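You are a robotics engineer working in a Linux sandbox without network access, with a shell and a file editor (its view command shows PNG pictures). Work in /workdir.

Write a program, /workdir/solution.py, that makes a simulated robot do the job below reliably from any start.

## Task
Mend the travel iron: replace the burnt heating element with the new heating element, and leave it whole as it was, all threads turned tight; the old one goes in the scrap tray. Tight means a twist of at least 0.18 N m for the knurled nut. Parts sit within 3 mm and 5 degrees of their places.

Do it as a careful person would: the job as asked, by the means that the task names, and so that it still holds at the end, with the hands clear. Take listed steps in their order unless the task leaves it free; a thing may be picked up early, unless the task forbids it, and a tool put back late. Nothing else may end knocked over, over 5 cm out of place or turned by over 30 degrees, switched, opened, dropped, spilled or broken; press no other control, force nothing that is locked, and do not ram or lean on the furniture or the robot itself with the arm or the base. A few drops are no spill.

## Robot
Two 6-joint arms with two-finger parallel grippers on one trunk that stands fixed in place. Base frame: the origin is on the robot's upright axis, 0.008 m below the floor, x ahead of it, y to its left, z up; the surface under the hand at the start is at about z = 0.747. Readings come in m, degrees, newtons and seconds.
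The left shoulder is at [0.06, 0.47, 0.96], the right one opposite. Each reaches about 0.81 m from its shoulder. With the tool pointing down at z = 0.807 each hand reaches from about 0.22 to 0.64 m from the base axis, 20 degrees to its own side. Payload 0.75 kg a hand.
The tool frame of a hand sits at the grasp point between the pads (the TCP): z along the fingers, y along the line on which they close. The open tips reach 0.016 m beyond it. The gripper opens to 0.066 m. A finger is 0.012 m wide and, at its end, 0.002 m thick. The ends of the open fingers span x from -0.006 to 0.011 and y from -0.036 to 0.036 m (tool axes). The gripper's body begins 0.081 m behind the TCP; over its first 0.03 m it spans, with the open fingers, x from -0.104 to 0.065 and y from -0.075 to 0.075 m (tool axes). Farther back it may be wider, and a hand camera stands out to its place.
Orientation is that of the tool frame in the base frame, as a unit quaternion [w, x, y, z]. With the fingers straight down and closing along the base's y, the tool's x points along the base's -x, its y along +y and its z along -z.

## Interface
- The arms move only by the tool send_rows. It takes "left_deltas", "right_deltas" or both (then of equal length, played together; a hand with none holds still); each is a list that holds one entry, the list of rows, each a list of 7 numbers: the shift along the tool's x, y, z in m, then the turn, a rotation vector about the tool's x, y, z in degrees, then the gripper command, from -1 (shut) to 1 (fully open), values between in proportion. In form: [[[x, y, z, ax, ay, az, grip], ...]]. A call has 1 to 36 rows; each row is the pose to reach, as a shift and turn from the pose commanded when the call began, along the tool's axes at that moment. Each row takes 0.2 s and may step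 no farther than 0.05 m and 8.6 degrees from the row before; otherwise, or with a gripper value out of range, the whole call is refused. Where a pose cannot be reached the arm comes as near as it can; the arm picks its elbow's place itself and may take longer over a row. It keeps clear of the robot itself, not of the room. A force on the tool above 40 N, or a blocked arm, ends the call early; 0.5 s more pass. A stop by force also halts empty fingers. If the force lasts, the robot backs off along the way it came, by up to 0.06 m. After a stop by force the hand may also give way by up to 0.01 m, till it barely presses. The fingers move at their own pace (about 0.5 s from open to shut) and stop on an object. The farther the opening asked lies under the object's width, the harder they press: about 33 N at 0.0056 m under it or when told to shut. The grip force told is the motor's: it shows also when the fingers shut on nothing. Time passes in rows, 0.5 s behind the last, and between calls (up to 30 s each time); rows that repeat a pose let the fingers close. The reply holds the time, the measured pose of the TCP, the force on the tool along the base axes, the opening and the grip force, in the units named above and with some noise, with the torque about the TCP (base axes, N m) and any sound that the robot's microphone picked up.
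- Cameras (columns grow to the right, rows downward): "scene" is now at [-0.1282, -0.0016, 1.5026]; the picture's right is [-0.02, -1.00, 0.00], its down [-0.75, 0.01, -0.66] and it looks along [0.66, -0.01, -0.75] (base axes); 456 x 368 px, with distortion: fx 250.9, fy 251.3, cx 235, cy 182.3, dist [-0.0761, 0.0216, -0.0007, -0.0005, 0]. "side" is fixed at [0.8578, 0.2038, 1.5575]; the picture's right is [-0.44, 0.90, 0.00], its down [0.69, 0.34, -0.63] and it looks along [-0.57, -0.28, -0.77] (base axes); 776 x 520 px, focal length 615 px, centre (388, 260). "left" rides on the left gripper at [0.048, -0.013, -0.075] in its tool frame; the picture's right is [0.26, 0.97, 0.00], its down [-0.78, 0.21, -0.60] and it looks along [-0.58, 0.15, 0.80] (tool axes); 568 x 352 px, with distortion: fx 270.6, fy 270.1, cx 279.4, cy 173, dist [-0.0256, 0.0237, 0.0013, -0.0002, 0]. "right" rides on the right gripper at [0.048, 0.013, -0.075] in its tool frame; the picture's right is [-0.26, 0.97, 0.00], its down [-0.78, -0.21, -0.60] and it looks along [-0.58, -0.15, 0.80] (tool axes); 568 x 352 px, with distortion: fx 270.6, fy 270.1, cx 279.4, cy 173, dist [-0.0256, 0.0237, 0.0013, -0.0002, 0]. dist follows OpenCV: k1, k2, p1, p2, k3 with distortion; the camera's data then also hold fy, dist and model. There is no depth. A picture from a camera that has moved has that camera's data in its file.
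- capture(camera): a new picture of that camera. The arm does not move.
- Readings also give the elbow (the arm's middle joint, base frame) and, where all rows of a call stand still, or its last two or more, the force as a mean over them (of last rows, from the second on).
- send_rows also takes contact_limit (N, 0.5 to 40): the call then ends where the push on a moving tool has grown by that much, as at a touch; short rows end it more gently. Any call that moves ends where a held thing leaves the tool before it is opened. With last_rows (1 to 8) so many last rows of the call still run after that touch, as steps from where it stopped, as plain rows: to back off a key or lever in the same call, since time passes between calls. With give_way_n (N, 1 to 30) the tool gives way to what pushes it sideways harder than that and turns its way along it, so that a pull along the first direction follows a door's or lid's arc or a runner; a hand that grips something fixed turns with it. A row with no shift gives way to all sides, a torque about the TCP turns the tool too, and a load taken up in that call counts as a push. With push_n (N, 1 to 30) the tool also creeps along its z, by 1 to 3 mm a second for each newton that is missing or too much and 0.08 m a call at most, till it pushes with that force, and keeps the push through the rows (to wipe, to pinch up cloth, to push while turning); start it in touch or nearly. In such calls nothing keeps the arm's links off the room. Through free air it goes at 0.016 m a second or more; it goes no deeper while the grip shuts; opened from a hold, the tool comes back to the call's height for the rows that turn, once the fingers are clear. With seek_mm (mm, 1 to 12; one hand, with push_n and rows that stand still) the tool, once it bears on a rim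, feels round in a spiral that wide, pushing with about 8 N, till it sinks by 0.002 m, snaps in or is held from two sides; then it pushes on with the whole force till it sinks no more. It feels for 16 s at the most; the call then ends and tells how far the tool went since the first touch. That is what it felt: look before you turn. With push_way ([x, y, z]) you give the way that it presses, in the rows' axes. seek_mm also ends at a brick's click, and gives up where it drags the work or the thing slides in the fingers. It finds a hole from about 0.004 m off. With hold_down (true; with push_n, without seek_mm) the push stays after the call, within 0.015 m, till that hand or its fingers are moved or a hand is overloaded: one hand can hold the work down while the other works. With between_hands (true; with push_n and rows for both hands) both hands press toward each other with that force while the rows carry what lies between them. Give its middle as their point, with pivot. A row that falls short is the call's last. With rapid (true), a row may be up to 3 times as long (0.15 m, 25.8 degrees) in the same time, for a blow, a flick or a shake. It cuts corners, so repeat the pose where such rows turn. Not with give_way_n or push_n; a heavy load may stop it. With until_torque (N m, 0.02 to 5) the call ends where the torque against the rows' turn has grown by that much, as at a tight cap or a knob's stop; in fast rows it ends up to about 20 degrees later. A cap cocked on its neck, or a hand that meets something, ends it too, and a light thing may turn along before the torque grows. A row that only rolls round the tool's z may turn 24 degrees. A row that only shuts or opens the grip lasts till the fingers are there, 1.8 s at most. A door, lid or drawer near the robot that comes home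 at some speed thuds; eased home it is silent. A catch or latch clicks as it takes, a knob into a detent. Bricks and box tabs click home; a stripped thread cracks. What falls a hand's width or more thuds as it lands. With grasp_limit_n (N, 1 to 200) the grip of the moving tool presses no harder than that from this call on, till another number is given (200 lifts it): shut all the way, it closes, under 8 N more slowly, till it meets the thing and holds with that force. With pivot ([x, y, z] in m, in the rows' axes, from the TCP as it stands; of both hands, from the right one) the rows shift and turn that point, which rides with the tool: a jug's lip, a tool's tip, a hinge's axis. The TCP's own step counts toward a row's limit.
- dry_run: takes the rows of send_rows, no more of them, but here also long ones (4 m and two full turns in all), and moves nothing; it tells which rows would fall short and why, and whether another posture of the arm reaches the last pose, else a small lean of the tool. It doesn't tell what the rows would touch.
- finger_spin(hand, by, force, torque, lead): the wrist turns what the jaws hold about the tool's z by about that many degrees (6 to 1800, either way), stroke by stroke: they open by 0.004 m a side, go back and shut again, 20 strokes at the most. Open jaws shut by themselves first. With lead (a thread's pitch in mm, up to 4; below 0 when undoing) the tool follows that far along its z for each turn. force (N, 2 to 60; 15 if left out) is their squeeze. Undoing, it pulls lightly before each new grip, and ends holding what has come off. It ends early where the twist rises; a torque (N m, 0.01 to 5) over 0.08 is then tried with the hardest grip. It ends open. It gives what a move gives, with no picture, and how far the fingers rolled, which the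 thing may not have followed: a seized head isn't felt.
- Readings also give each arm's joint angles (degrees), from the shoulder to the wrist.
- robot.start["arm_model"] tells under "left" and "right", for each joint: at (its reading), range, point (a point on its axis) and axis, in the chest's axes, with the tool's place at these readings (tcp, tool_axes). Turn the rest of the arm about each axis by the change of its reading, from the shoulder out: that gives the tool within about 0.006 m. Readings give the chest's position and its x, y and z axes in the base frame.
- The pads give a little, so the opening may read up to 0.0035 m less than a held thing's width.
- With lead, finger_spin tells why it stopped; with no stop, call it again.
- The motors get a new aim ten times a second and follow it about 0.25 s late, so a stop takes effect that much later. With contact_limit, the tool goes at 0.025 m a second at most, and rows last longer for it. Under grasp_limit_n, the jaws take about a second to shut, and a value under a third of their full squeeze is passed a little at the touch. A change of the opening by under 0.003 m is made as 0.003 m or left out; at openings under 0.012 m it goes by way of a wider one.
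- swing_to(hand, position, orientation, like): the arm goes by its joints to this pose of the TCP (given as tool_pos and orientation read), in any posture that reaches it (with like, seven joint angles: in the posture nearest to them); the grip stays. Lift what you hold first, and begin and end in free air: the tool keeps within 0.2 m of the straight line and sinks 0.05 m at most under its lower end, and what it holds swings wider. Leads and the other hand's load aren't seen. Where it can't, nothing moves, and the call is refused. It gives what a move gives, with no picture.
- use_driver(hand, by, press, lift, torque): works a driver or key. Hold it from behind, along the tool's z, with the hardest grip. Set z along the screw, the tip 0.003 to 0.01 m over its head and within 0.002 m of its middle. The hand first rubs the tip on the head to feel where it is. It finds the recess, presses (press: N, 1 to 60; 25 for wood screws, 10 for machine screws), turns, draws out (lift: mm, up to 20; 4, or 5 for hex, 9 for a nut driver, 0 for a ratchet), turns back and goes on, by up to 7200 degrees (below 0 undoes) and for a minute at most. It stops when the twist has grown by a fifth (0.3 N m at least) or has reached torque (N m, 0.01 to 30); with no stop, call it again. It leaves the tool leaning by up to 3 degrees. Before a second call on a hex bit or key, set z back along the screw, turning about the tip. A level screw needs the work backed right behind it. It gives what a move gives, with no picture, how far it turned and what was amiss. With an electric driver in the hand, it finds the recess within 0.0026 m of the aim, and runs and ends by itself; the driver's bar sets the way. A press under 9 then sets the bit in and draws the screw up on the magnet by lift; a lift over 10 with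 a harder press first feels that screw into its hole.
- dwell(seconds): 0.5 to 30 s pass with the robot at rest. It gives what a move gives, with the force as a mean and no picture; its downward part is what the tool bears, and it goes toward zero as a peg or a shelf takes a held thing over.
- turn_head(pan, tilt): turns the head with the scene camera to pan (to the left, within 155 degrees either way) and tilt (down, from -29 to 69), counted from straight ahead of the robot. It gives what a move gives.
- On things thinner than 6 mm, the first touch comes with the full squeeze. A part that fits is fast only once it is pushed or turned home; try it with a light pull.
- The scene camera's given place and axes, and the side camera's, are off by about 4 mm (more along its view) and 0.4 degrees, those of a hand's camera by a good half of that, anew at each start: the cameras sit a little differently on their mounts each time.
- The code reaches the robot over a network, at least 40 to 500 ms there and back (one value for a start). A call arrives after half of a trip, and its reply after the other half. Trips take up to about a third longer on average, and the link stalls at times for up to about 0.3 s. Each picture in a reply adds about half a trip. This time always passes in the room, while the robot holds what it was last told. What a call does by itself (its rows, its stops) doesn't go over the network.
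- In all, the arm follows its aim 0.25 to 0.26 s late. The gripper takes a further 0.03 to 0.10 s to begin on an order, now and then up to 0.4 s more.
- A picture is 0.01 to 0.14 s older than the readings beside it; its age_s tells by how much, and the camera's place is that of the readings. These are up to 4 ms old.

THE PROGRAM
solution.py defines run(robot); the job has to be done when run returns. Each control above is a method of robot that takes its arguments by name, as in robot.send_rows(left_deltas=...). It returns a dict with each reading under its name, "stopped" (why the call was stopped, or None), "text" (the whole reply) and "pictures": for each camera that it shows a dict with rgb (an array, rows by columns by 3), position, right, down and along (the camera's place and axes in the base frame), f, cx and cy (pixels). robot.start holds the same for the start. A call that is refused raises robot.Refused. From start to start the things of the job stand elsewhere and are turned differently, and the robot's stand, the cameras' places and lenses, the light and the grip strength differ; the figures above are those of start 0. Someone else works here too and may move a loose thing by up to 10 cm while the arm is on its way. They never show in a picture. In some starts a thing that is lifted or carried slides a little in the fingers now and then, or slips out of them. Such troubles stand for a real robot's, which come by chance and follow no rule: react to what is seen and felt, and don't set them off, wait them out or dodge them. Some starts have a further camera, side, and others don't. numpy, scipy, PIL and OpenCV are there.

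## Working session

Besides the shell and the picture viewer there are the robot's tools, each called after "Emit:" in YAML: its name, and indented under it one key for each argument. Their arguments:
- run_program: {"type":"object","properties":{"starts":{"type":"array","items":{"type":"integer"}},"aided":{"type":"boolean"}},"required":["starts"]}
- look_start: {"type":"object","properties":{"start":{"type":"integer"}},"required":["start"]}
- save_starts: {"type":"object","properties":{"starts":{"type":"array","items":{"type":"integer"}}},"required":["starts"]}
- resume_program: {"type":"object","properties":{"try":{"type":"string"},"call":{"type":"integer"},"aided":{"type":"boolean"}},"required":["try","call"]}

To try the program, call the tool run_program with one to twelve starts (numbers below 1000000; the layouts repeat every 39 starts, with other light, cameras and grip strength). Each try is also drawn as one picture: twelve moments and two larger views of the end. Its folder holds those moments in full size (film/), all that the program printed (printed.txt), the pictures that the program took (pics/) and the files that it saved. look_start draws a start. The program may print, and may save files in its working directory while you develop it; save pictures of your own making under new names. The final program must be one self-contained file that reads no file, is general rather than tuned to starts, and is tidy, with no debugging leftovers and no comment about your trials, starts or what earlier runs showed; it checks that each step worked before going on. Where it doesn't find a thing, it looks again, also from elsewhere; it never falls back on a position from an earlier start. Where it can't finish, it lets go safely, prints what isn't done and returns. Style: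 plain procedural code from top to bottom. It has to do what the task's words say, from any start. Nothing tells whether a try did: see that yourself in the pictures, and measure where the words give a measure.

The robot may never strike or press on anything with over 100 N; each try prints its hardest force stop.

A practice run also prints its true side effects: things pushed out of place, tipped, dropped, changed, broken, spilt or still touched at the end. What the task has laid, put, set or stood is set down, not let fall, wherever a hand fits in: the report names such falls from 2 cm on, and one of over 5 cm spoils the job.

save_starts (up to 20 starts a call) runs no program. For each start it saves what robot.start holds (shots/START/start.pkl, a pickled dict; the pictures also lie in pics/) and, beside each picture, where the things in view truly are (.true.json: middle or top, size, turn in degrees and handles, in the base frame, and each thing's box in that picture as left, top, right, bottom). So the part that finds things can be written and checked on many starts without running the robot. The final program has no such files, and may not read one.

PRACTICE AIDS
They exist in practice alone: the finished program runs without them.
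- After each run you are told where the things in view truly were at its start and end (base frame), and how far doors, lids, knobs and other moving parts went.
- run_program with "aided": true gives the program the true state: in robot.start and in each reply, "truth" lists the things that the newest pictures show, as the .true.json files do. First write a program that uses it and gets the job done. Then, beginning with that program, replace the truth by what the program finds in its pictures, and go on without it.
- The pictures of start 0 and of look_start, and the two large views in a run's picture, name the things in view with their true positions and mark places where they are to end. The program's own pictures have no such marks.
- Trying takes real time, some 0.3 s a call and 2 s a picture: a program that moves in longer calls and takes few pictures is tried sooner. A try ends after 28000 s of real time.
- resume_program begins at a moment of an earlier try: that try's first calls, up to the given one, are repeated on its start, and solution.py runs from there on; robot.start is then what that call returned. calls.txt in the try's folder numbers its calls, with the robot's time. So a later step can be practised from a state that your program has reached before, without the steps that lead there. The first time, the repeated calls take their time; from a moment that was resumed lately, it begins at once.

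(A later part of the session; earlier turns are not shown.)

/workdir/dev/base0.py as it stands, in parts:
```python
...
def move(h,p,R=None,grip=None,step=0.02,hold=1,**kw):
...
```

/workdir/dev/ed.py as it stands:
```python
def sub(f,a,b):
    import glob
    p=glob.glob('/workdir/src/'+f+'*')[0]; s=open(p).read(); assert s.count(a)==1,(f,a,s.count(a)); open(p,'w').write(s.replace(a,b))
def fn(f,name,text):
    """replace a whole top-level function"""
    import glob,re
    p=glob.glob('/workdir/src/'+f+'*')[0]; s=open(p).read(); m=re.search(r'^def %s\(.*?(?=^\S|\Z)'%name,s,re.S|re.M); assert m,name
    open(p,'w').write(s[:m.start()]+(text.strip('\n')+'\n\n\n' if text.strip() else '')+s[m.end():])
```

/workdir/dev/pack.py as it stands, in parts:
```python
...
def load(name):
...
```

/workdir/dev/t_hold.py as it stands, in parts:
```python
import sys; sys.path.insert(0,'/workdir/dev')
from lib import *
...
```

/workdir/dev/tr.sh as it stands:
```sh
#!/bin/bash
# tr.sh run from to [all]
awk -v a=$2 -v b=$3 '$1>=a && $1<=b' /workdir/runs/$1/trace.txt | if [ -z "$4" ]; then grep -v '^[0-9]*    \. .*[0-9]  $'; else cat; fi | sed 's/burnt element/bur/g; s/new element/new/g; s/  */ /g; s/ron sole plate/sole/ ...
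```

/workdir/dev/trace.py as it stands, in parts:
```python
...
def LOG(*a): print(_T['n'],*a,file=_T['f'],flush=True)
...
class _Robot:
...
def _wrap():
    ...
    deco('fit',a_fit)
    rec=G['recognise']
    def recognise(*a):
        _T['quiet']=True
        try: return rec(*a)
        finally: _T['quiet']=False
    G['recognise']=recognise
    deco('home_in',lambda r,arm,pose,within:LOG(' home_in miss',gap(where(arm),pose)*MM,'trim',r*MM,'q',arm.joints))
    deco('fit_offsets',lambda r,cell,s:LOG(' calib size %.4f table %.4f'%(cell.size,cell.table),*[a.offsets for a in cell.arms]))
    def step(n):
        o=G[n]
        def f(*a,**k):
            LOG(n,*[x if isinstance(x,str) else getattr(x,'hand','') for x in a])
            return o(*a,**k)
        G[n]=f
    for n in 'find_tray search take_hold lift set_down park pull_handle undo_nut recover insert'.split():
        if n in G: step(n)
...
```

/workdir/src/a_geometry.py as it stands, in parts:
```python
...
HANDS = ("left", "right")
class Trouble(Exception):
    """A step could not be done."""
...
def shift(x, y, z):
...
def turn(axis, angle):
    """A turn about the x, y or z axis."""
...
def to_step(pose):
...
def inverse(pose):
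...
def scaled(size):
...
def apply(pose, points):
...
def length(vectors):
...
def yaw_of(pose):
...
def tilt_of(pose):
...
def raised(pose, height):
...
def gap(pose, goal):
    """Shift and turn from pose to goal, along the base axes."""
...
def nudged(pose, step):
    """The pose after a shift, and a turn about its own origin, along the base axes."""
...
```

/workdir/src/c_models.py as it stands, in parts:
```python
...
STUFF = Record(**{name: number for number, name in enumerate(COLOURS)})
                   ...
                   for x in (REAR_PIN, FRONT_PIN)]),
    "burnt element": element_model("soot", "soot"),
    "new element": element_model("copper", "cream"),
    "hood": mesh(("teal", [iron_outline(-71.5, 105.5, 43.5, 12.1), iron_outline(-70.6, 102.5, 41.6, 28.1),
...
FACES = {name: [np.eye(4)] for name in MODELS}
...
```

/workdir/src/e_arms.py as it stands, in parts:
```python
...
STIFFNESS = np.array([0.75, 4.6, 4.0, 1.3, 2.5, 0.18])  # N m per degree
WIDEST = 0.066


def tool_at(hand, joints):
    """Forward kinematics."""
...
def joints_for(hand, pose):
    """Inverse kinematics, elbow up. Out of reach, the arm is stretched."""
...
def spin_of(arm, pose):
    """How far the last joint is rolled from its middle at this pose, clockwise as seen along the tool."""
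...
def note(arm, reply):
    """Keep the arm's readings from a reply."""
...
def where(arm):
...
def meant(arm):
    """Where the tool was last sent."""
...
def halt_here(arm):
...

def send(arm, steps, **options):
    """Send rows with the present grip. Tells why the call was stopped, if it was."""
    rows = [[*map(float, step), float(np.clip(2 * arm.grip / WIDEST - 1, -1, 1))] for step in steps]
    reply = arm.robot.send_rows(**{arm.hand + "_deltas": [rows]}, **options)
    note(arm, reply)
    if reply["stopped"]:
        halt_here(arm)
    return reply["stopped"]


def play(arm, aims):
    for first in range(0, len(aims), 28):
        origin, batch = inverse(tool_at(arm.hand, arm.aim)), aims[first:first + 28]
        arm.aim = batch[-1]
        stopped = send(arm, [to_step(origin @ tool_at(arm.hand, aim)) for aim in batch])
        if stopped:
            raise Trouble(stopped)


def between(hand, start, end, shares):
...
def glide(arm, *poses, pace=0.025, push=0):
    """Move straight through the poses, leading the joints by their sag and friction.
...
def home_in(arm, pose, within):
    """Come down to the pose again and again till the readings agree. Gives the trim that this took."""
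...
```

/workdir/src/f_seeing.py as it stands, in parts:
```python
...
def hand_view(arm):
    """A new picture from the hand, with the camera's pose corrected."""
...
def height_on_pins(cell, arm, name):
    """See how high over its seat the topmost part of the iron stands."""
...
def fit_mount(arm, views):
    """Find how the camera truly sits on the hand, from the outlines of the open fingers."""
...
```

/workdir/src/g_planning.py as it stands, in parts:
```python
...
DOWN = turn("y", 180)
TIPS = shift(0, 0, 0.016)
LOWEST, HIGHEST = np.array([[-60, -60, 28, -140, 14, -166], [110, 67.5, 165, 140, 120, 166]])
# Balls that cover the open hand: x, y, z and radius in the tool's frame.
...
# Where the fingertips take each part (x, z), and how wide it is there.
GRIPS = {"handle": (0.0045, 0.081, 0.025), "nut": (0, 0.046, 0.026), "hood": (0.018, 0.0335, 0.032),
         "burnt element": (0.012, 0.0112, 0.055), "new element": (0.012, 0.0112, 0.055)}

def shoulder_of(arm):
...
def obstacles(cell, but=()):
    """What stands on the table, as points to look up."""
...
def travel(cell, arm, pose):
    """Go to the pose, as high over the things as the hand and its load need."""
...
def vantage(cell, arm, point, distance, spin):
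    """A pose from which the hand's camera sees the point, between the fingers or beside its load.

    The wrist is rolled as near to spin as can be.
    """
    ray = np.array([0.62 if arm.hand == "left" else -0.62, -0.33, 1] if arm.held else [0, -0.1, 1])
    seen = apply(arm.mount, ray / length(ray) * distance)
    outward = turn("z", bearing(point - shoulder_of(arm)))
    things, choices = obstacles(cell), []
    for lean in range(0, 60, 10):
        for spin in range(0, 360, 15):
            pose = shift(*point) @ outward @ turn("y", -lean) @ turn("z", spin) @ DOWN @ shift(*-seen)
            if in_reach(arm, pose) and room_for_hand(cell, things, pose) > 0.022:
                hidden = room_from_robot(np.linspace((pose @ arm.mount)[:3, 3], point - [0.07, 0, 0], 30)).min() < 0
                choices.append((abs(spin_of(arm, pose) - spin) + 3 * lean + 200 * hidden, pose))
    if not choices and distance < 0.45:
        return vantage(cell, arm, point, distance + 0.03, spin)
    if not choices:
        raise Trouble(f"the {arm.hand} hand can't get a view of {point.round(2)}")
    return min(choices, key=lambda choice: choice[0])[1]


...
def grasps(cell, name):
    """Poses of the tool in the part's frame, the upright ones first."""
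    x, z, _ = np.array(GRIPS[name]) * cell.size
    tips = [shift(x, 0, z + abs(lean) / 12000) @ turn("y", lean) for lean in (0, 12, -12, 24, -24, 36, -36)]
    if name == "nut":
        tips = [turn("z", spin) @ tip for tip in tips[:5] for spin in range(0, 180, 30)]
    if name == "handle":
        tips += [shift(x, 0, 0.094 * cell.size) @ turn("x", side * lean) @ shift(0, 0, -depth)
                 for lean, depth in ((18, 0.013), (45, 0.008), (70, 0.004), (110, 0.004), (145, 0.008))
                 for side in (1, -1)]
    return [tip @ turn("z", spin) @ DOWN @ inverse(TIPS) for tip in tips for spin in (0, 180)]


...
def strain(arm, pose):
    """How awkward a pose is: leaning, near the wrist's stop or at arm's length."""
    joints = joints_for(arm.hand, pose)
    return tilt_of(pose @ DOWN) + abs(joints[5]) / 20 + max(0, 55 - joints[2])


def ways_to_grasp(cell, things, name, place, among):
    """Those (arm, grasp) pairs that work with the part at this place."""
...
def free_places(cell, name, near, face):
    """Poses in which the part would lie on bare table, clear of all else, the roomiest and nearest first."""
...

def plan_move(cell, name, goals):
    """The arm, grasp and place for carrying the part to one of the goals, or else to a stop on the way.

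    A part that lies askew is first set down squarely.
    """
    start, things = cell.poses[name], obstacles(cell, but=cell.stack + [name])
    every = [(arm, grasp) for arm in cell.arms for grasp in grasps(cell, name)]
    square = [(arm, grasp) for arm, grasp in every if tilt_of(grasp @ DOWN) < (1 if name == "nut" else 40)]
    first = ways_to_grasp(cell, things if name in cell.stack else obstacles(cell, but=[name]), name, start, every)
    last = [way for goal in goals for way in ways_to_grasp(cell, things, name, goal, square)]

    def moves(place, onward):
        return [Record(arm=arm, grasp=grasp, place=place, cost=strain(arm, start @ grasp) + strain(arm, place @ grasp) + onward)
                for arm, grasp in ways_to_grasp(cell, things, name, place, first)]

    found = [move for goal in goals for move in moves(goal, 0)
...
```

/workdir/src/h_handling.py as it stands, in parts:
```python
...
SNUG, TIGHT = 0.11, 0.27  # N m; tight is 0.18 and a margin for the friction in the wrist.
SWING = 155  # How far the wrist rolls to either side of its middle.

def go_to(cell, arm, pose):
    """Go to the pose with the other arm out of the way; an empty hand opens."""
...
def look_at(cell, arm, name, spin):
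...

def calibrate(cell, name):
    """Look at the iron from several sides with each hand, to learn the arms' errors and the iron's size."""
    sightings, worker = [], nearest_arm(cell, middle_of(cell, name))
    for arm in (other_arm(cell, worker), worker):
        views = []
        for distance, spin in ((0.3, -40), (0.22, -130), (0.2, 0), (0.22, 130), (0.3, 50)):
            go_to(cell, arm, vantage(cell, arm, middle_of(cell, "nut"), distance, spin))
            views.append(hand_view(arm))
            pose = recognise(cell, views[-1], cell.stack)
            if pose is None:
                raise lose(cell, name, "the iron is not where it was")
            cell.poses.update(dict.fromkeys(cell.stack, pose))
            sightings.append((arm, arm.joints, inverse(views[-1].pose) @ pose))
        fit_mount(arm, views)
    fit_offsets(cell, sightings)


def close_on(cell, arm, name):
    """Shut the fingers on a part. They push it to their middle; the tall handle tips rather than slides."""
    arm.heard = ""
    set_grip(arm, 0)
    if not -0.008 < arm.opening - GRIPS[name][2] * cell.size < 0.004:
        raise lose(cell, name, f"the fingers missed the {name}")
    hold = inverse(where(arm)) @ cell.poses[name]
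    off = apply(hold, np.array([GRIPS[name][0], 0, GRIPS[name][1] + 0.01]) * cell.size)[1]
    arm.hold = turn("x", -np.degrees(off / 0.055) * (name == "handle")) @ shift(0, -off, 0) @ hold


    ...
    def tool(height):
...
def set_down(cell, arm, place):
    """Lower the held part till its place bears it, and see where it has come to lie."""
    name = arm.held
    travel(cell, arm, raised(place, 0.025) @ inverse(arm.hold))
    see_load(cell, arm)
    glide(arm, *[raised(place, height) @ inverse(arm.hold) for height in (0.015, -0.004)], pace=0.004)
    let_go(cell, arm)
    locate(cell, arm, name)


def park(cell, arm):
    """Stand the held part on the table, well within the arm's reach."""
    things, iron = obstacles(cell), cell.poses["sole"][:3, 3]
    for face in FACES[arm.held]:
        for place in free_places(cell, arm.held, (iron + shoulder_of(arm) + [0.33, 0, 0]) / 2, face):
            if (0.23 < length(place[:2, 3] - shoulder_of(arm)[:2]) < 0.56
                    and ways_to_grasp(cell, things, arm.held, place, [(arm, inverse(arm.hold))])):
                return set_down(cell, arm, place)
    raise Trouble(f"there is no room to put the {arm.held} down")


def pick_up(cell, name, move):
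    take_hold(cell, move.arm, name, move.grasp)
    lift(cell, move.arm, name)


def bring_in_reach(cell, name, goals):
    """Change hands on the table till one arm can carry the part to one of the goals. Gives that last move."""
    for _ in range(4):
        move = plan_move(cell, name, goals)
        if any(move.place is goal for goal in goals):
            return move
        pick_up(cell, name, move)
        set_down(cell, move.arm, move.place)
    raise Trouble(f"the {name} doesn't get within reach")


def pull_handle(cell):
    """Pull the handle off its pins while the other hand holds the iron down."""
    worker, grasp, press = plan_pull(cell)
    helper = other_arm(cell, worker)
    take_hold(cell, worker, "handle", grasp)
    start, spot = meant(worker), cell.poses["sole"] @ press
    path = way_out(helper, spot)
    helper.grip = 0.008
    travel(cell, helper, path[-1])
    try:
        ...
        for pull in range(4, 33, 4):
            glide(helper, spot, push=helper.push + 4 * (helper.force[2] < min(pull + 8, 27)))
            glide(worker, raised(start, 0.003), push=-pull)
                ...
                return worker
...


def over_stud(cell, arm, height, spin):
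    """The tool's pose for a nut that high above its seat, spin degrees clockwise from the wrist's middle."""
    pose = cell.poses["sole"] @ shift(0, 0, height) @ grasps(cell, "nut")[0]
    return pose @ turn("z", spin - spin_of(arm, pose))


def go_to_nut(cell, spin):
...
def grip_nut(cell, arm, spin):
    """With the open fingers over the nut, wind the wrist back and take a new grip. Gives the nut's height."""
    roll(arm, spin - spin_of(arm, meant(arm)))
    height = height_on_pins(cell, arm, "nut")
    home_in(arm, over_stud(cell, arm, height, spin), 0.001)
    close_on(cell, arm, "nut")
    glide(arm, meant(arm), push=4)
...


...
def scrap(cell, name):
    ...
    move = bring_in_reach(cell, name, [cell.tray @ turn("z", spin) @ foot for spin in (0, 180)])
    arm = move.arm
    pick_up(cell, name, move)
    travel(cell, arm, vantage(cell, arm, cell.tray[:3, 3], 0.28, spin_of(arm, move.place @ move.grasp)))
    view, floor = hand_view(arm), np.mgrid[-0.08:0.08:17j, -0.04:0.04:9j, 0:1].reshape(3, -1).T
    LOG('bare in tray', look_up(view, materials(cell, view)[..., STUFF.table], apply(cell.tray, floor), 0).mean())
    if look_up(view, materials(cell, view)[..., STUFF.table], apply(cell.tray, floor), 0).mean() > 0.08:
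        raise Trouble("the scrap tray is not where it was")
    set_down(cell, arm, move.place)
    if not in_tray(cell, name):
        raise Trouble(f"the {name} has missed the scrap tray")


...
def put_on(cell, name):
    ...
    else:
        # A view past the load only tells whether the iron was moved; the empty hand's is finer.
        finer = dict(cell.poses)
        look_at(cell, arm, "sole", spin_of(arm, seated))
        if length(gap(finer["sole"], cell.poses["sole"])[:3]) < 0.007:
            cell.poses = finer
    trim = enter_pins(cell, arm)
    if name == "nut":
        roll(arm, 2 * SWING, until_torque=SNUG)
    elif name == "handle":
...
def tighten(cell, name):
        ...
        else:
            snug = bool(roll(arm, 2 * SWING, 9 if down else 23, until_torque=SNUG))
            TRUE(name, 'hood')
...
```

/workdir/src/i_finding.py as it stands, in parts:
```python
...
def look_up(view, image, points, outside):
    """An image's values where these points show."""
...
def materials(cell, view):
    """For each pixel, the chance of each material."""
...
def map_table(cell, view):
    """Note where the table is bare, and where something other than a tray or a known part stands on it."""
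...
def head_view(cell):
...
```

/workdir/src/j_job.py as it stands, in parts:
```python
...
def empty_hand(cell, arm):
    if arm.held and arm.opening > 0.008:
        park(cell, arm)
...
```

```bash
cd /workdir && dev/tr.sh 030_start18 470 510 all | cut -c1-150; dev/tr.sh 030_start14 100 111 all | cut -c1-150
```

```text
470 . r t992 [463.3 -84.7 795.6] q5 -132.6 F [4.3, 3.1, 1.8] Mz 0.05 op0.0 22.6 
470 true avel iron hood [0.451, -0.097, 0.762] -63.0 0 [0.745, 0.778]
470 true knurled nut [0.443, -0.082, 0.781] 150.0 0 [0.774, 0.787]
471 . r t994 [463.4 -84.8 795.6] q5 -130.8 F [4.6, 3.3, 0.4] Mz -0.01 op0.0 22.5 
471 true avel iron hood [0.451, -0.097, 0.762] -63.0 0 [0.745, 0.778]
471 true knurled nut [0.443, -0.082, 0.781] 150.0 0 [0.774, 0.787]
472 . r t995 [463.5 -84.9 795.6] q5 -128.8 F [4.1, 3.1, -0.1] Mz 0.02 op0.0 23.1 
472 true avel iron hood [0.451, -0.097, 0.762] -63.0 0 [0.745, 0.778]
472 true knurled nut [0.443, -0.082, 0.781] 150.0 0 [0.774, 0.787]
473 . r t996 [463.6 -85. 795.6] q5 -126.7 F [-3.1, -1.3, 0.8] Mz 0.02 op0.0 22.9 
473 true avel iron hood [0.451, -0.097, 0.762] -63.0 0 [0.745, 0.778]
473 true knurled nut [0.443, -0.082, 0.781] 150.0 0 [0.774, 0.787]
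474 . r t998 [463.6 -85. 795.6] q5 -124.6 F [-1.8, -2.5, 1.4] Mz 0.0 op0.0 22.8 
474 true avel iron hood [0.451, -0.097, 0.762] -63.0 0 [0.745, 0.778]
474 true knurled nut [0.443, -0.082, 0.781] 150.0 0 [0.774, 0.787]
475 . r t999 [463.6 -85. 795.6] q5 -122.8 F [4.8, 3.9, 0.0] Mz 0.07 op0.0 22.6 
475 true avel iron hood [0.451, -0.097, 0.762] -63.0 0 [0.745, 0.778]
475 true knurled nut [0.443, -0.082, 0.781] 150.0 0 [0.774, 0.787]
476 . r t1000 [463.7 -85.1 795.6] q5 -120.8 F [-1.5, -2.1, 0.2] Mz -0.01 op0.0 22.5 
476 true avel iron hood [0.451, -0.097, 0.762] -63.0 0 [0.745, 0.778]
476 true knurled nut [0.443, -0.082, 0.781] 150.0 0 [0.774, 0.787]
477 . r t1002 [463.8 -85.2 795.6] q5 -118.5 F [-1.9, -3.0, 0.7] Mz 0.05 op0.0 22.8 
477 true avel iron hood [0.451, -0.097, 0.762] -63.0 0 [0.745, 0.778]
477 true knurled nut [0.443, -0.082, 0.781] 150.0 0 [0.774, 0.787]
478 . r t1003 [463.6 -85.3 795.8] q5 -116.7 F [-1.3, -2.6, -0.3] Mz 0.0 op0.0 22.5 
478 true avel iron hood [0.451, -0.097, 0.762] -63.0 0 [0.745, 0.778]
478 true knurled nut [0.443, -0.082, 0.781] 150.0 0 [0.774, 0.787]
479 . r t1004 [463.7 -85.4 795.8] q5 -114.8 F [-1.4, -1.8, -0.2] Mz 0.02 op0.0 22.8 
479 true avel iron hood [0.451, -0.097, 0.762] -63.0 0 [0.745, 0.778]
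479 true knurled nut [0.443, -0.082, 0.781] 150.0 0 [0.774, 0.787]
480 . r t1005 [463.8 -85.4 795.8] q5 -112.7 F [-2.9, -4.1, 0.8] Mz 0.01 op0.0 22.4 
480 true avel iron hood [0.451, -0.097, 0.762] -63.0 0 [0.745, 0.778]
480 true knurled nut [0.443, -0.082, 0.781] 150.0 0 [0.774, 0.787]
481 . r t1007 [463.6 -84.8 796. ] q5 -112.6 F [2.7, 2.8, 0.1] Mz 0.01 op42.8 0.1 
482 . r t1008 [462.3 -85.7 811.5] q5 -112.5 F [0.4, -0.6, -5.6] Mz 0.0 op42.8 0.1 
483 . swing r t1009 [463.5 -84.7 815.9] q5 -112.5 F [10.0, 9.3, -3.3] Mz 0.07 op42.8 0.1 
484 . r t1010 [463.5 -83.9 817.7] q5 -155.8 F [7.1, 7.3, -4.0] Mz -0.04 op42.8 0.1 
485 fit 75 sole+new+hood+nut 0.11 [ 1. -3.2 0. -0. -0. -7.9] tilt0.1 ERR [25.2 15. 3.7] -0 t0
485 TROUBLE the sole is not where it was
485 recover 
486 . r t1012 [464.3 -83.8 817.9] q5 -156.2 F [10.1, 8.5, -4.5] Mz -0.02 op62.6 0.1 
487 . r t1014 [462.8 -84.9 876. ] q5 -155.8 F [0.4, 0.5, -5.8] Mz 0.0 op62.6 0.0 
488 . r t1015 [462.5 -85.1 876.3] q5 -155.8 F [3.2, 3.1, -5.3] Mz -0.03 op65.6 0.0 
488 search sole
489 . r t1022 [ 379.5 -136.8 952.2] q5 -25.4 F [9.4, 9.6, -0.2] Mz 0.02 op65.6 0.1 
490 . r t1025 [ 361.4 -148.9 968.9] q5 2.9 F [9.3, 9.5, -0.5] Mz -0.01 op65.6 0.1 
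491 . swing r t1026 [ 361.4 -148.9 968.9] q5 2.9 F [9.5, 8.7, 0.4] Mz 0.02 op65.6 0.1 
492 candidate 0.66 0.75 [447.6 -99.6 764. ]
492 candidate 0.66 0.76 [447.6 -99.6 764. ]
492 candidate 0.44 0.54 [426. -66. 774.9]
492 candidate 0.27 0.25 [ 455.1 -120.4 766. ]
492 candidate 0.16 0.19 [472. -26.9 728.1]
492 candidate 0.17 0.34 [ 484.3 -144.5 755.6]
492 STEP 10 tighten nut
493 . r t1035 [ 426.6 -104.2 873.8] q5 -130.9 F [-8.7, -9.8, 1.4] Mz 0.0 op65.6 0.0 
494 . r t1038 [439.4 -95.8 856.6] q5 -155.9 F [-10.9, -10.9, -0.5] Mz -0.05 op65.6 0.0 
495 . swing r t1038 [439.4 -95.8 856.6] q5 -155.9 F [-11.4, -10.5, -0.3] Mz -0.03 op65.6 0.0 
496 fit 77 sole+new+hood+nut 0.64 [ 2.7 1.1 0.1 0. -0. -0.5] tilt0.0 ERR [5.2 3.5 3.7] 2 t0
497 . r t1040 [442.5 -92.5 825.8] q5 -156.1 F [2.0, 2.2, 4.2] Mz 0.04 op42.8 0.1 
498 . r t1041 [442.5 -92.6 825.7] q5 -156.1 F [2.1, 1.3, 3.5] Mz 0.01 op42.8 0.1 
499 fit 78 sole+new+hood+nut 0.55 [-0.2 0.5 0. -0. -0. -0.1] tilt0.0 ERR [5. 3.9 3.7] 1 t0
499 fit 78 nut 0.62 [-0.1 -0.2 1.2 0. 0. 0. ] tilt0.0 ERR [5.2 3.7 4.2] 147 t0
499 on pins nut 1.1756855461338978
500 . r t1044 [443.1 -92.7 799.7] q5 -156.2 F [2.6, 1.8, 3.3] Mz 0.01 op42.8 0.0 
501 . r t1046 [442.3 -93.6 799. ] q5 -155.8 F [1.1, -0.2, 4.1] Mz 0.02 op42.8 0.1 
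501 home_in miss [ 0.2 -0.2 0.2 -0.2 -0.2 0.5] trim [-0.4 -0.9 -0.5 -0. 0.2 -0.3] q [ 43.5 49.1 63.1 3.1 69.9 -155.7]
502 . r t1048 [442.2 -93.7 798.2] q5 -156.0 F [-0.3, -0.3, 3.1] Mz 0.09 op23.8 33.1 
503 . r t1049 [442.2 -93.8 798.1] q5 -155.9 F [4.7, 4.0, 9.2] Mz 0.1 op23.8 33.3 
504 . r t1050 [444.3 -93.9 798. ] q5 -154.0 F [0.1, 0.6, 1.0] Mz -0.01 op14.3 19.2 STOP stopped in row 2 (right hand): the torque grew by the amount a
504 true avel iron hood [0.437, -0.106, 0.762] -65.0 0 [0.745, 0.778]
504 true knurled nut [0.43, -0.091, 0.781] 147.0 0 [0.774, 0.787]
505 . r t1052 [443.7 -93.9 798.1] q5 -154.7 F [7.0, 6.1, 0.1] Mz 0.04 op42.8 0.0 
506 . r t1053 [441. -96.1 814.4] q5 -154.6 F [0.5, 0.8, -4.9] Mz 0.01 op42.8 0.1 
507 . swing r t1054 [442.6 -95. 816.2] q5 -154.1 F [2.7, 2.1, -4.7] Mz 0.05 op42.8 0.0 
508 . r t1055 [442.9 -95.2 816.5] q5 -155.3 F [0.1, -0.2, -5.0] Mz -0.07 op42.8 0.0 
509 fit 79 sole+new+hood+nut 0.58 [-12.3 -4.7 -0.2 -0. 0. 1. ] tilt0.0 ERR [5.7 4.2 3.5] 1 t0
509 fit 79 nut 0.70 [-0.1 -0.1 0.1 -0. 0. 0. ] tilt0.0 ERR [4.6 3.9 2.9] 149 t0
509 on pins nut 0.14654800422253533
510 . r t1058 [430.9 -99.1 799. ] q5 -155.9 F [2.9, 2.0, 3.2] Mz 0.04 op42.8 0.1 
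100 fit 21 sole+bur+hood+nut 0.50 [-0.1 -0.2 -0.3 -0. -0. -0. ] tilt0.1 ERR [ 3.9 -2.1 5.8] 1 t0
100 fit 21 nut 0.59 [ 0.1 0.5 1.2 -0. 0. -0. ] tilt0.1 ERR [ 3. -1. 5.9] -115 t0
100 on pins nut 1.183526151193992
101 . l t254 [391.9 32.6 813.1] q5 -154.3 F [1.8, -2.7, 3.6] Mz 0.01 op43.0 0.1 
101 home_in miss [-0.1 0.3 -0.2 0.1 0.3 0.2] trim [0. 0. 0. 0. 0. 0.] q [ 53. 48.3 61.6 -0.7 69.1 -154.3]
102 . l t255 [392. 32.6 812.6] q5 -154.3 F [1.6, -1.4, 6.0] Mz 0.02 op23.0 31.8 
103 . l t256 [391.9 32.7 812.6] q5 -154.4 F [4.5, -6.2, 11.0] Mz -0.04 op23.0 32.0 
104 . l t258 [393.4 34.9 808.4] q5 -148.2 F [0.2, 0.7, -0.3] Mz 0.04 op0.0 22.6 STOP stopped in row 5 (left hand): the held thing left the tool; the c
105 . l t262 [394.8 36.3 808.5] q5 146.2 F [1.6, -2.0, 0.7] Mz -0.03 op0.0 22.2 
105 true avel iron hood [0.367, 0.035, 0.775] -138.0 0 [0.759, 0.791]
105 true knurled nut [0.379, 0.046, 0.795] -42.0 0 [0.789, 0.801]
106 . l t264 [399.9 39.2 809.4] q5 146.3 F [-1.7, 5.2, 1.1] Mz -0.02 op42.1 0.0 
107 . l t265 [393.6 37.1 825.5] q5 146.4 F [2.3, -4.0, -5.1] Mz -0.02 op42.3 0.0 
108 . swing l t266 [394.7 35.8 830. ] q5 146.4 F [-1.8, 2.5, -4.0] Mz 0.0 op42.3 0.1 
109 . l t270 [395.3 34.3 830.7] q5 -154.0 F [8.4, -9.9, -3.5] Mz 0.01 op42.3 0.0 
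110 fit 22 sole+bur+hood+nut 0.12 [-5.1 -1.5 -0. -0. 0. 2.5] tilt0.1 ERR [ 25.8 -14.7 5.8] -0 t0
110 TROUBLE the sole is not where it was
110 recover 
111 . l t272 [395.3 34.2 830.7] q5 -154.4 F [5.8, -5.2, -4.7] Mz 0.0 op62.3 0.0 
```

```bash
cd /workdir && for r in runs/02[4-9]* runs/030*; do grep -B1 -h "TROUBLE.*not where" $r/trace.txt 2>/dev/null | grep -v "^--" | grep -v TROUBLE | sed "s|^|$(basename $r) |; s/burnt element/bur/; s/new element/new/; s/\[[^]]*\] tilt//; s/  */ /g" | cut -c1-100 | head -3; done
```

```text
025_start17 315 fit 5 nut 0.05 0.0 ERR [ 48.2 -81.8 -0. ] -101 t0
026_start17 546 fit 0 sole+new+hood+nut 0.25 0.0 ERR [ 4.2 15.8 0.2] -1 t0
029_start1 405 fit 69 nut 0.09 0.0 ERR [ 41.9 -42.9 2.1] 18 t0
030_start14 110 fit 22 sole+bur+hood+nut 0.12 0.1 ERR [ 25.8 -14.7 5.8] -0 t0
030_start16 437 fit 75 sole+new+hood+nut 0.36 0.2 ERR [ -9.4 -18. 2.5] 2 t0
030_start18 319 fit 54 hood 0.06 0.0 ERR [ 19.2 -27. 3.2] 2 t0
030_start18 485 fit 75 sole+new+hood+nut 0.11 0.1 ERR [25.2 15. 3.7] -0 t0
```

```bash
cd /workdir && cat > /tmp/e1.py <<'E'
import sys; sys.path.insert(0,'/workdir/dev')
from ed import *
sub('e','WIDEST = 0.066\n','''WIDEST = 0.066
# The fingertips lie beside the tool's z. Their own z is the line from the wrist's centre.
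TIPS = shift(0.004, 0, 0.016) @ turn("y", 1.062)
''')
fn('e','play','''
def play(arm, aims):
    for first in range(0, len(aims), 28):
        origin, batch = inverse(tool_at(arm.hand, arm.aim)), aims[first:first + 28]
        stopped = send(arm, [to_step(origin @ tool_at(arm.hand, aim)) for aim in batch])
        if stopped:
            raise Trouble(stopped)
        arm.aim = batch[-1]
''')
fn('e','send','''
def send(arm, steps, **options):
    """Send rows with the present grip. Tells why the call was stopped, if it was."""
    rows = [[*map(float, step), float(np.clip(2 * arm.grip / WIDEST - 1, -1, 1))] for step in steps]
    try:
        reply = arm.robot.send_rows(**{arm.hand + "_deltas": [rows]}, **options)
    except arm.robot.Refused:
        halt_here(arm)
        raise
    note(arm, reply)
    if reply["stopped"]:
        halt_here(arm)
    return reply["stopped"]
''')
fn('e','roll','''
def touch_down(arm, deepest):
    """Lower the tool step by step till it is held up. Tells whether it was."""
    for _ in np.arange(0, deepest, 0.003):
        level = where(arm)[2, 3]
        glide(arm, raised(meant(arm), -0.003), pace=0.002)
        if where(arm)[2, 3] > max(level - 0.0008, meant(arm)[2, 3] + 0.003):
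            return True
    return False


def roll(arm, angle, pace=8.4, about=TIPS, **options):
    """Turn the wrist alone, clockwise as seen along the tool. Tells whether that was stopped."""
    angles = np.linspace(0, angle, int(abs(angle) / pace) + 2)[1:]
    steps = [about @ turn("z", part) @ inverse(about) for part in angles]
    arm.aim, arm.goal = (joints_for(arm.hand, tool_at(arm.hand, joints) @ steps[-1]) for joints in (arm.aim, arm.goal))
    return send(arm, [[*step[:3, 3], *about[:3, 2] * part] for step, part in zip(steps, angles)], **options)
''')
fn('f','fit_offsets','''
def fit_offsets(cell, sightings, touches):
    """Find the joints' offsets and the iron's size and place.

    Sightings are (arm, joints, the iron's pose in the camera if its size were 1), touches of the table (arm, joints).
    """
    middle, guess = shift(0, 0, 0.04), cell.poses["sole"]
    guess = shift(*guess[:2, 3], cell.table) @ turn("z", yaw_of(guess))

    def unpack(x):
        offsets = dict(zip(HANDS, x[:12].reshape(2, 6) * [1, 0.5, 0.7, 2, 2, 2.5]))
        return offsets, 1 + 0.06 * x[12], nudged(guess, [*x[13:16] * 0.015, 0, 0, x[16] * 10])

    def misses(x):
        offsets, size, iron = unpack(x)
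        seen = [gap(iron @ middle, tool_at(arm.hand, joints + offsets[arm.hand]) @ arm.mount
                    @ scaled(size) @ pose @ scaled(1 / size) @ middle) / [0.0005, 0.0005, 0.0006, 0.25, 0.25, 0.25]
                for arm, joints, pose in sightings]
        felt = [gap(iron, tool_at(arm.hand, joints + offsets[arm.hand]) @ TIPS)[2] / 0.0002 for arm, joints in touches]
        return np.r_[np.ravel(seen), felt]

    x = least_squares(lambda x: np.r_[misses(x), x], np.zeros(17), loss="soft_l1", f_scale=2).x
    if np.abs(misses(x)).max() > 10:
        raise Trouble("the measures of the iron disagree")
    offsets, cell.size, iron = unpack(x)
    for arm in cell.arms:
        arm.offsets = offsets[arm.hand]
    cell.table = iron[2, 3]
    cell.poses.update({name: iron for name in cell.stack})
''')
sub('g','TIPS = shift(0, 0, 0.016)\n','')
sub('g','''GRIPS = {"handle": (0.0045, 0.081, 0.025), "nut": (0, 0.046, 0.026), "hood": (0.018, 0.0335, 0.032),
         "burnt element": (0.012, 0.0112, 0.055), "new element": (0.012, 0.0112, 0.055)}''',
'''GRIPS = {"handle": (0.0045, 0.081, 0.025), "nut": (0, 0.0415, 0.026), "hood": (0.014, 0.0305, 0.032),
         "burnt element": (0.011, 0.0095, 0.055), "new element": (0.011, 0.0095, 0.055)}''')
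sub('g','shift(x, 0, z + abs(lean) / 12000)','shift(x, 0, z)')
sub('g','return tilt_of(pose @ DOWN) + abs','return tilt_of(pose @ TIPS @ DOWN) + abs')
sub('g','tilt_of(grasp @ DOWN) < (1 if name == "nut" else 40)','tilt_of(grasp @ DOWN) < (2 if name == "nut" else 40)')
sub('g','def plan_move(','''def parking_place(cell, arm, name, grasp):
    """A place for the part on bare table, well within the arm's reach."""
    things, iron = obstacles(cell), cell.poses["sole"][:3, 3]
    for face in FACES[name]:
        for place in free_places(cell, name, (iron + shoulder_of(arm) + [0.33, 0, 0]) / 2, face):
            if (0.23 < length(place[:2, 3] - shoulder_of(arm)[:2]) < 0.56
                    and ways_to_grasp(cell, things, name, place, [(arm, grasp)])):
                return place
    raise Trouble(f"there is no room to put the {name} down")


def plan_move(''')
fn('h','park','''
def park(cell, arm):
    set_down(cell, arm, parking_place(cell, arm, arm.held, inverse(arm.hold)))
''')
sub('h','SWING = 155','SWING = 150')
sub('h','def calibrate(cell, name):\n    """Look at the iron from several sides with each hand, to learn the arms\' errors and the iron\'s size."""',
'''def touch_table(cell, arm):
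    """Set the fingertips on bare table. Gives the joints' readings there."""
    grasp = grasps(cell, "nut")[0]
    pose = parking_place(cell, arm, "nut", grasp) @ grasp
    go_to(cell, arm, raised(pose, 0.05))
    arm.grip = 0.013
    glide(arm, raised(pose, 0.006), pace=0.005)
    touched, joints = touch_down(arm, 0.026), arm.joints
    glide(arm, raised(pose, 0.05), pace=0.01)
    if not touched:
        raise Trouble("the fingers don't find the table")
    return joints


def calibrate(cell, name):
    """Learn the arms' errors and the iron's size: with each hand, look at it from all sides and touch the table."""''')
sub('h','''            sightings.append((arm, arm.joints, inverse(views[-1].pose) @ pose))
        fit_mount(arm, views)
    fit_offsets(cell, sightings)
''','''            sightings.append((arm, arm.joints, inverse(views[-1].pose @ scaled(cell.size)) @ pose @ scaled(cell.size)))
        fit_mount(arm, views)
    fit_offsets(cell, sightings, [])
    map_table(cell, head_view(cell))
    fit_offsets(cell, sightings, [(arm, touch_table(cell, arm)) for arm in cell.arms])
''')
sub('h','def close_on(','''def grips(cell, arm, name):
    return -0.009 < arm.opening - GRIPS[name][2] * cell.size < 0.005


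def close_on(''')
sub('h','if not -0.008 < arm.opening - GRIPS[name][2] * cell.size < 0.004:','if not grips(cell, arm, name):')
sub('j','if arm.held and arm.opening > 0.008:','if arm.held and grips(cell, arm, arm.held):')
sub('h','''    glide(arm, *[raised(place, height) @ inverse(arm.hold) for height in (0.015, -0.004)], pace=0.004)
''','''    glide(arm, *[raised(place, height) @ inverse(arm.hold) for height in (0.015, 0.004)], pace=0.004)
    touch_down(arm, 0.014)
''')
sub('h','''    roll(arm, spin - spin_of(arm, meant(arm)))
    height = height_on_pins(cell, arm, "nut")
    home_in(arm, over_stud(cell, arm, height, spin), 0.001)
''','''    roll(arm, spin - spin_of(arm, meant(arm)), 23, np.eye(4))
    height = height_on_pins(cell, arm, "nut")
    home_in(arm, over_stud(cell, arm, max(height, 0.003), spin), 0.001)
''')
fn('h','over_stud','''
def over_stud(cell, arm, height, spin):
    """The tool's pose for a nut that high above its seat, spin degrees clockwise from the wrist's middle."""
    nut, grasp = raised(cell.poses["sole"], height), grasps(cell, "nut")[0]
    return nut @ turn("z", spin_of(arm, nut @ grasp) - spin) @ grasp
''')
sub('h','''    travel(cell, arm, vantage(cell, arm, cell.tray[:3, 3], 0.28, spin_of(arm, move.place @ move.grasp)))
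    view, floor = hand_view(arm), np.mgrid[-0.08:0.08:17j, -0.04:0.04:9j, 0:1].reshape(3, -1).T
    LOG('bare in tray', look_up(view, materials(cell, view)[..., STUFF.table], apply(cell.tray, floor), 0).mean())
    if look_up(view, materials(cell, view)[..., STUFF.table], apply(cell.tray, floor), 0).mean() > 0.08:
        raise Trouble("the scrap tray is not where it was")
    set_down(cell, arm, move.place)
''','''    set_down(cell, move.arm, move.place)
''')
sub('h','''    arm = move.arm
    pick_up(cell, name, move)
    set_down''','''    pick_up(cell, name, move)
    set_down''')
sub('h','''    else:
        # A view past the load only tells whether the iron was moved; the empty hand's is finer.
        finer = dict(cell.poses)
        look_at(cell, arm, "sole", spin_of(arm, seated))
        if length(gap(finer["sole"], cell.poses["sole"])[:3]) < 0.007:
            cell.poses = finer
''','')
sub('h','roll(arm, 2 * SWING, 9 if down else 23, until_torque=SNUG)','roll(arm, 2 * SWING, until_torque=SNUG)')
sub('h','helper.push + 4 * (helper.force[2] < min(pull + 8, 27))','helper.push + 3 * (helper.force[2] < min(pull + 8, 24))')
sub('g','''    """A pose from which the hand's camera sees the point, between the fingers or beside its load.

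    The wrist is rolled as near to spin as can be.
    """
    ray = np.array([0.62 if arm.hand == "left" else -0.62, -0.33, 1] if arm.held else [0, -0.1, 1])
    seen = apply(arm.mount, ray / length(ray) * distance)
''','''    """A pose from which the hand's camera sees the point, with the wrist rolled as near to spin as can be."""
    seen = apply(arm.mount, [0, -0.1 * distance, distance])
''')
sub('g','''        for spin in range(0, 360, 15):
            pose = shift(*point) @ outward @ turn("y", -lean) @ turn("z", spin) @ DOWN''','''        for yaw in range(0, 360, 15):
            pose = shift(*point) @ outward @ turn("y", -lean) @ turn("z", yaw) @ DOWN''')
E
python3 /tmp/e1.py && python3 dev/build.py dev/trace.py; dev/tr.sh 030_start11 56 90 all | cut -c1-140; grep -h "send_\|swing" runs/030_start11/trace.txt | awk '$1<46' | grep swing | cut -c1-60
```

```text
1641 lines
undefined set() unused set()
56 fit 14 new 0.64 [-2.3 -0.9 4.3 -2.8 -2. 0. ] tilt12.1 ERR [-0.1 -0.7 1.9] 1 t13
57 . r t147 [ 297.1 -579.3 1028.6] q5 2.4 F [-4.8, 2.9, -4.9] Mz 0.0 op65.9 0.0 
58 . swing r t148 [ 297.1 -579.3 1028.6] q5 2.4 F [-4.0, 2.7, -4.8] Mz -0.02 op65.9 0.0 
60 recover 
60 STEP 3 take_off handle
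60 pull_handle 
60 take_hold left handle 
61 . l t155 [318.5 70.5 878.4] q5 -10.1 F [-5.2, 9.0, -0.1] Mz 0.01 op65.9 0.0 
62 . swing l t156 [318. 70. 878.7] q5 -10.1 F [-4.8, 9.3, -0.8] Mz 0.04 op65.9 0.0 
63 fit 16 sole+bur+hood+nut+handle 0.68 [ 0.2 -0.7 0.1 -0. 0. -0.1] tilt0.0 ERR [ 1.4 -0.8 2. ] 0 t0
64 . l t158 [328.4 41.8 853. ] q5 -9.3 F [-6.3, 10.2, -0.2] Mz 0.02 op42.2 0.1 
65 . l t160 [328.8 40.6 841.9] q5 -9.3 F [2.2, -1.5, 2.7] Mz -0.02 op42.2 0.0 
65 home_in miss [ 0.3 0.4 -0.4 -0.1 -0.2 -0.2] trim [0. 0. 0. 0. 0. 0.] q [57.9 39.3 72.9 0.2 69.9 -9.3]
66 . l t162 [329. 40.5 822.7] q5 -9.3 F [0.2, -1.3, 3.3] Mz -0.04 op42.2 0.1 
67 . l t163 [329.4 40.7 822.7] q5 -9.3 F [-0.7, 1.0, 3.2] Mz -0.03 op20.7 33.5 
68 . r t170 [ 285.3 -344.6 933.4] q5 9.5 F [1.0, -0.9, 3.3] Mz 0.24 op8.1 0.0 
69 . r t175 [ 275.4 -179.5 851.1] q5 26.0 F [2.4, -0.1, 3.2] Mz 0.01 op8.1 0.0 
70 . swing r t176 [ 275.3 -179.6 850.6] q5 26.0 F [2.6, 1.1, 2.3] Mz -0.03 op8.1 0.0 
71 . r t181 [345.6 -48.5 773.8] q5 30.2 F [-4.5, -5.0, 6.0] Mz -0.04 op8.1 0.2 
72 . r t182 [346.4 -48.1 773.7] q5 30.0 F [-4.5, -2.8, 9.9] Mz -0.19 op8.1 0.0 
73 . l t183 [329.2 40.6 822.5] q5 -9.4 F [4.1, -5.7, -11.9] Mz -0.05 op20.7 32.6 
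74 . r t184 [344.2 -48.2 772.3] q5 30.8 F [-4.2, -4.8, 15.6] Mz -0.31 op8.1 0.1 
75 . l t186 [328.7 41.4 822.8] q5 -9.5 F [6.0, -9.6, -14.0] Mz -0.03 op20.7 32.7 
76 . r t187 [345.1 -48.6 772.6] q5 31.0 F [-4.7, -4.1, 25.3] Mz -0.72 op8.1 0.1 
77 . l t188 [328.7 40.3 824.4] q5 -9.5 F [2.8, -3.7, -17.7] Mz -0.01 op20.7 32.9 
78 . r t189 [345.1 -49.5 772.7] q5 31.0 F [-4.8, -4.9, 25.9] Mz -0.61 op8.1 0.0 
79 . l t191 [328.9 39.7 825. ] q5 -9.4 F [4.1, -5.7, -17.6] Mz 0.02 op20.7 33.6 
80 . r t192 [345.2 -49.8 772.9] q5 31.1 F [-0.4, 1.4, 0.2] Mz -0.17 op8.1 0.0 STOP stopped in row 3 (right hand): the force on the tool pass
81 . l t194 [328.2 41.2 822.8] q5 -9.3 F [-1.1, 3.5, 15.3] Mz -0.01 op20.7 32.8 
82 . r t195 [345.7 -48.9 774.3] q5 29.8 F [-2.1, -2.4, 1.4] Mz -0.01 op8.1 0.0 
83 . r t198 [ 273.8 -179.5 848.9] q5 26.3 F [4.5, 4.4, -5.5] Mz -0.17 op8.1 0.1 
84 . swing r t199 [ 273.5 -179.5 849.4] q5 26.5 F [3.2, 2.5, -6.0] Mz -0.11 op8.1 0.0 
85 . r t205 [ 284.7 -381.1 945.7] q5 5.6 F [-0.4, 1.6, -5.5] Mz -0.19 op65.9 0.1 
86 . r t211 [ 297.4 -579.8 1030.4] q5 2.4 F [-5.8, 2.2, -4.3] Mz -0.01 op65.9 0.2 
87 . swing r t212 [ 297.4 -579.8 1030.4] q5 2.4 F [-5.7, 2.7, -3.8] Mz 0.02 op65.9 0.1 
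87 TROUBLE stopped in row 3 (right hand): the force on the tool passed its limit at 40 N (the readings are from after the stop); the command
87 recover 
88 . l t213 [325.3 44.8 811. ] q5 -9.2 F [-0.5, 0.8, 3.0] Mz -0.05 op40.7 0.1 
89 . l t216 [323.1 48.1 849.9] q5 -9.2 F [1.4, -2.2, -5.9] Mz 0.04 op40.7 0.0 
90 . l t217 [323.3 47.4 851.6] q5 -9.3 F [4.8, -9.8, -2.8] Mz -0.01 op65.9 0.0 
90 STEP 3 take_off handle
90 pull_handle 
90 take_hold left handle 
1    . swing l t1 [374.9 184.  991. ] q5 42.1 F [1.9, -2.8, 
3    . swing l t8 [ 299.3  579.  1030.5] q5 0.3 F [-2.1, -1.
4    . swing r t9 [ 270.6  -98.9 1062.4] q5 60.1 F [-1.0, -4
7    . swing r t18 [ 299.7 -579.2 1029. ] q5 0.4 F [-5.1, 3.
11    . swing l t28 [227.  116.6 971.9] q5 4.7 F [-2.9, 7.0,
14    . swing l t38 [ 299.4  578.4 1029.7] q5 0.4 F [-4.5, -
16    . swing r t44 [263.8 -27.5 975.5] q5 3.0 F [-5.5, -12.
19    . swing r t52 [291.6  -7.5 873.1] q5 1.7 F [-5.1, -9.8
22    . swing r t59 [295.8   1.7 861.7] q5 1.1 F [-6.1, -11.
25    . swing r t66 [289.4  -6.8 881.6] q5 1.8 F [4.7, 9.5, 
28    . swing r t72 [261.8 -35.5 948.8] q5 3.2 F [5.9, 11.3,
31    . swing r t83 [ 299.2 -580.  1030.2] q5 0.1 F [-3.3, 1
33    . swing l t89 [257.1 113.6 942.6] q5 3.8 F [-4.7, 7.4,
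36    . swing l t96 [284.5  90.6 876.8] q5 2.1 F [-2.8, 3.1,
39    . swing l t102 [291.5  83.3 865.3] q5 1.7 F [-0.7, 0.1
42    . swing l t109 [284.8  89.3 883.8] q5 2.0 F [5.2, -10.
45    . swing l t116 [254.8 118.5 950.9] q5 3.6 F [6.1, -8.3
```

```bash
cd /workdir && grep -h " fit [0-9]* burnt element " runs/030_start12/trace.txt | sed 's/burnt element/bur/; s/  */ /g' | cut -c1-120 | head -14;  for r in runs/029* runs/030*; do echo -n "$(basename $r): "; grep -h " fit [0-9]* burnt element " $r/trace.txt | awk '{printf "%s:%s ",$3,$6}' | cut -c1-200; echo; done; cat dev/mshow.py
```

```text
288 fit 48 bur 0.55 [-0.7 0.8 -0.2 -0.2 -0.1 -0. ] tilt0.6 ERR [-12.5 7.8 3.3] 1 t1
288 fit 48 bur 0.57 [-0.2 -0.1 -0.8 0.1 -0.2 -0.1] tilt0.7 ERR [-12. 6.9 2.6] 1 t1
302 fit 51 bur 0.43 [ 2.2 -2.3 -5.5 3.1 0.4 -0.2] tilt0.7 ERR [-11.1 5. 7.2] -0 t168
308 fit 53 bur 0.42 [-2.3 0. -0.8 1.1 -1.1 -0.2] tilt1.5 ERR [-11.3 4.9 6.4] -0 t168
314 fit 55 bur 0.40 [-1. -0.3 -0.5 0.5 1.1 -0. ] tilt2.1 ERR [-11.1 4.7 6.6] -0 t168
320 fit 57 bur 0.42 [-1.6 0.5 0.4 -1.1 2.1 0. ] tilt1.8 ERR [-11.7 5.4 7.1] -0 t168
326 fit 59 bur 0.43 [-1.2 -0.1 -0.4 0.5 2.6 0.2] tilt0.3 ERR [-10.9 4.9 6.8] -0 t168
332 fit 61 bur 0.43 [-1.8 0.1 0.2 0.5 1.4 0. ] tilt1.6 ERR [-11.3 5. 7. ] -0 t168
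029_start1: 40:0.59 40:0.59 42:0.38 42:0.51 43:0.59 43:0.50 

029_start11: 40:0.51 40:0.51 42:0.41 42:0.39 43:0.55 

029_start2: 40:0.56 40:0.56 42:0.48 42:0.45 43:0.51 43:0.51 

029_start3: 38:0.48 38:0.49 40:0.51 40:0.48 41:0.52 

029_start4: 38:0.52 38:0.53 39:0.50 39:0.44 40:0.61 40:0.59 41:0.57 41:0.56 42:0.19 42:0.27 44:0.21 44:0.30 45:0.58 

029_start5: 42:0.52 42:0.55 44:0.47 44:0.50 45:0.59 

029_start7: 37:0.54 37:0.56 39:0.46 39:0.44 40:0.57 

029_start8: 38:0.57 38:0.57 40:0.28 40:0.52 41:0.61 41:0.61 

030_start11: 40:0.51 40:0.50 42:0.42 42:0.40 43:0.55 

030_start12: 48:0.55 48:0.57 51:0.43 53:0.42 55:0.40 57:0.42 59:0.43 61:0.43 

030_start13: 39:0.54 39:0.54 41:0.52 41:0.50 42:0.55 42:0.44 

030_start14: 40:0.52 40:0.53 42:0.53 42:0.45 43:0.53 43:0.47 

030_start15: 38:0.57 38:0.57 40:0.55 40:0.53 41:0.59 

030_start16: 39:0.52 39:0.62 40:0.37 40:0.56 41:0.63 41:0.62 43:0.63 43:0.61 44:0.52 44:0.54 46:0.63 46:0.63 48:0.63 48:0.61 49:0.53 49:0.54 52:0.54 

030_start18: 38:0.59 38:0.62 39:0.55 39:0.57 40:0.62 40:0.61 41:0.60 41:0.59 42:0.48 42:0.50 44:0.50 44:0.46 45:0.56 

030_start7: 37:0.55 37:0.55 39:0.46 39:0.44 40:0.57 

# usage: mshow.py scale ncols run/idx[:fit][@w] ...
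import sys,subprocess,cv2,numpy as np
ims=[]
for a in sys.argv[3:]:
    r,i=a.split('/'); subprocess.run(['python3','/workdir/dev/show.py',r.replace('_','_start'),sys.argv[1],'1',i]); ims.append(cv2.imread('/tmp/z.png'))
n=int(sys.argv[2])
while len(ims)%n: ims.append(ims[0]*0)
cv2.imwrite('/tmp/z.png',np.vstack([np.hstack(ims[i:i+n]) for i in range(0,len(ims),n)]))
```

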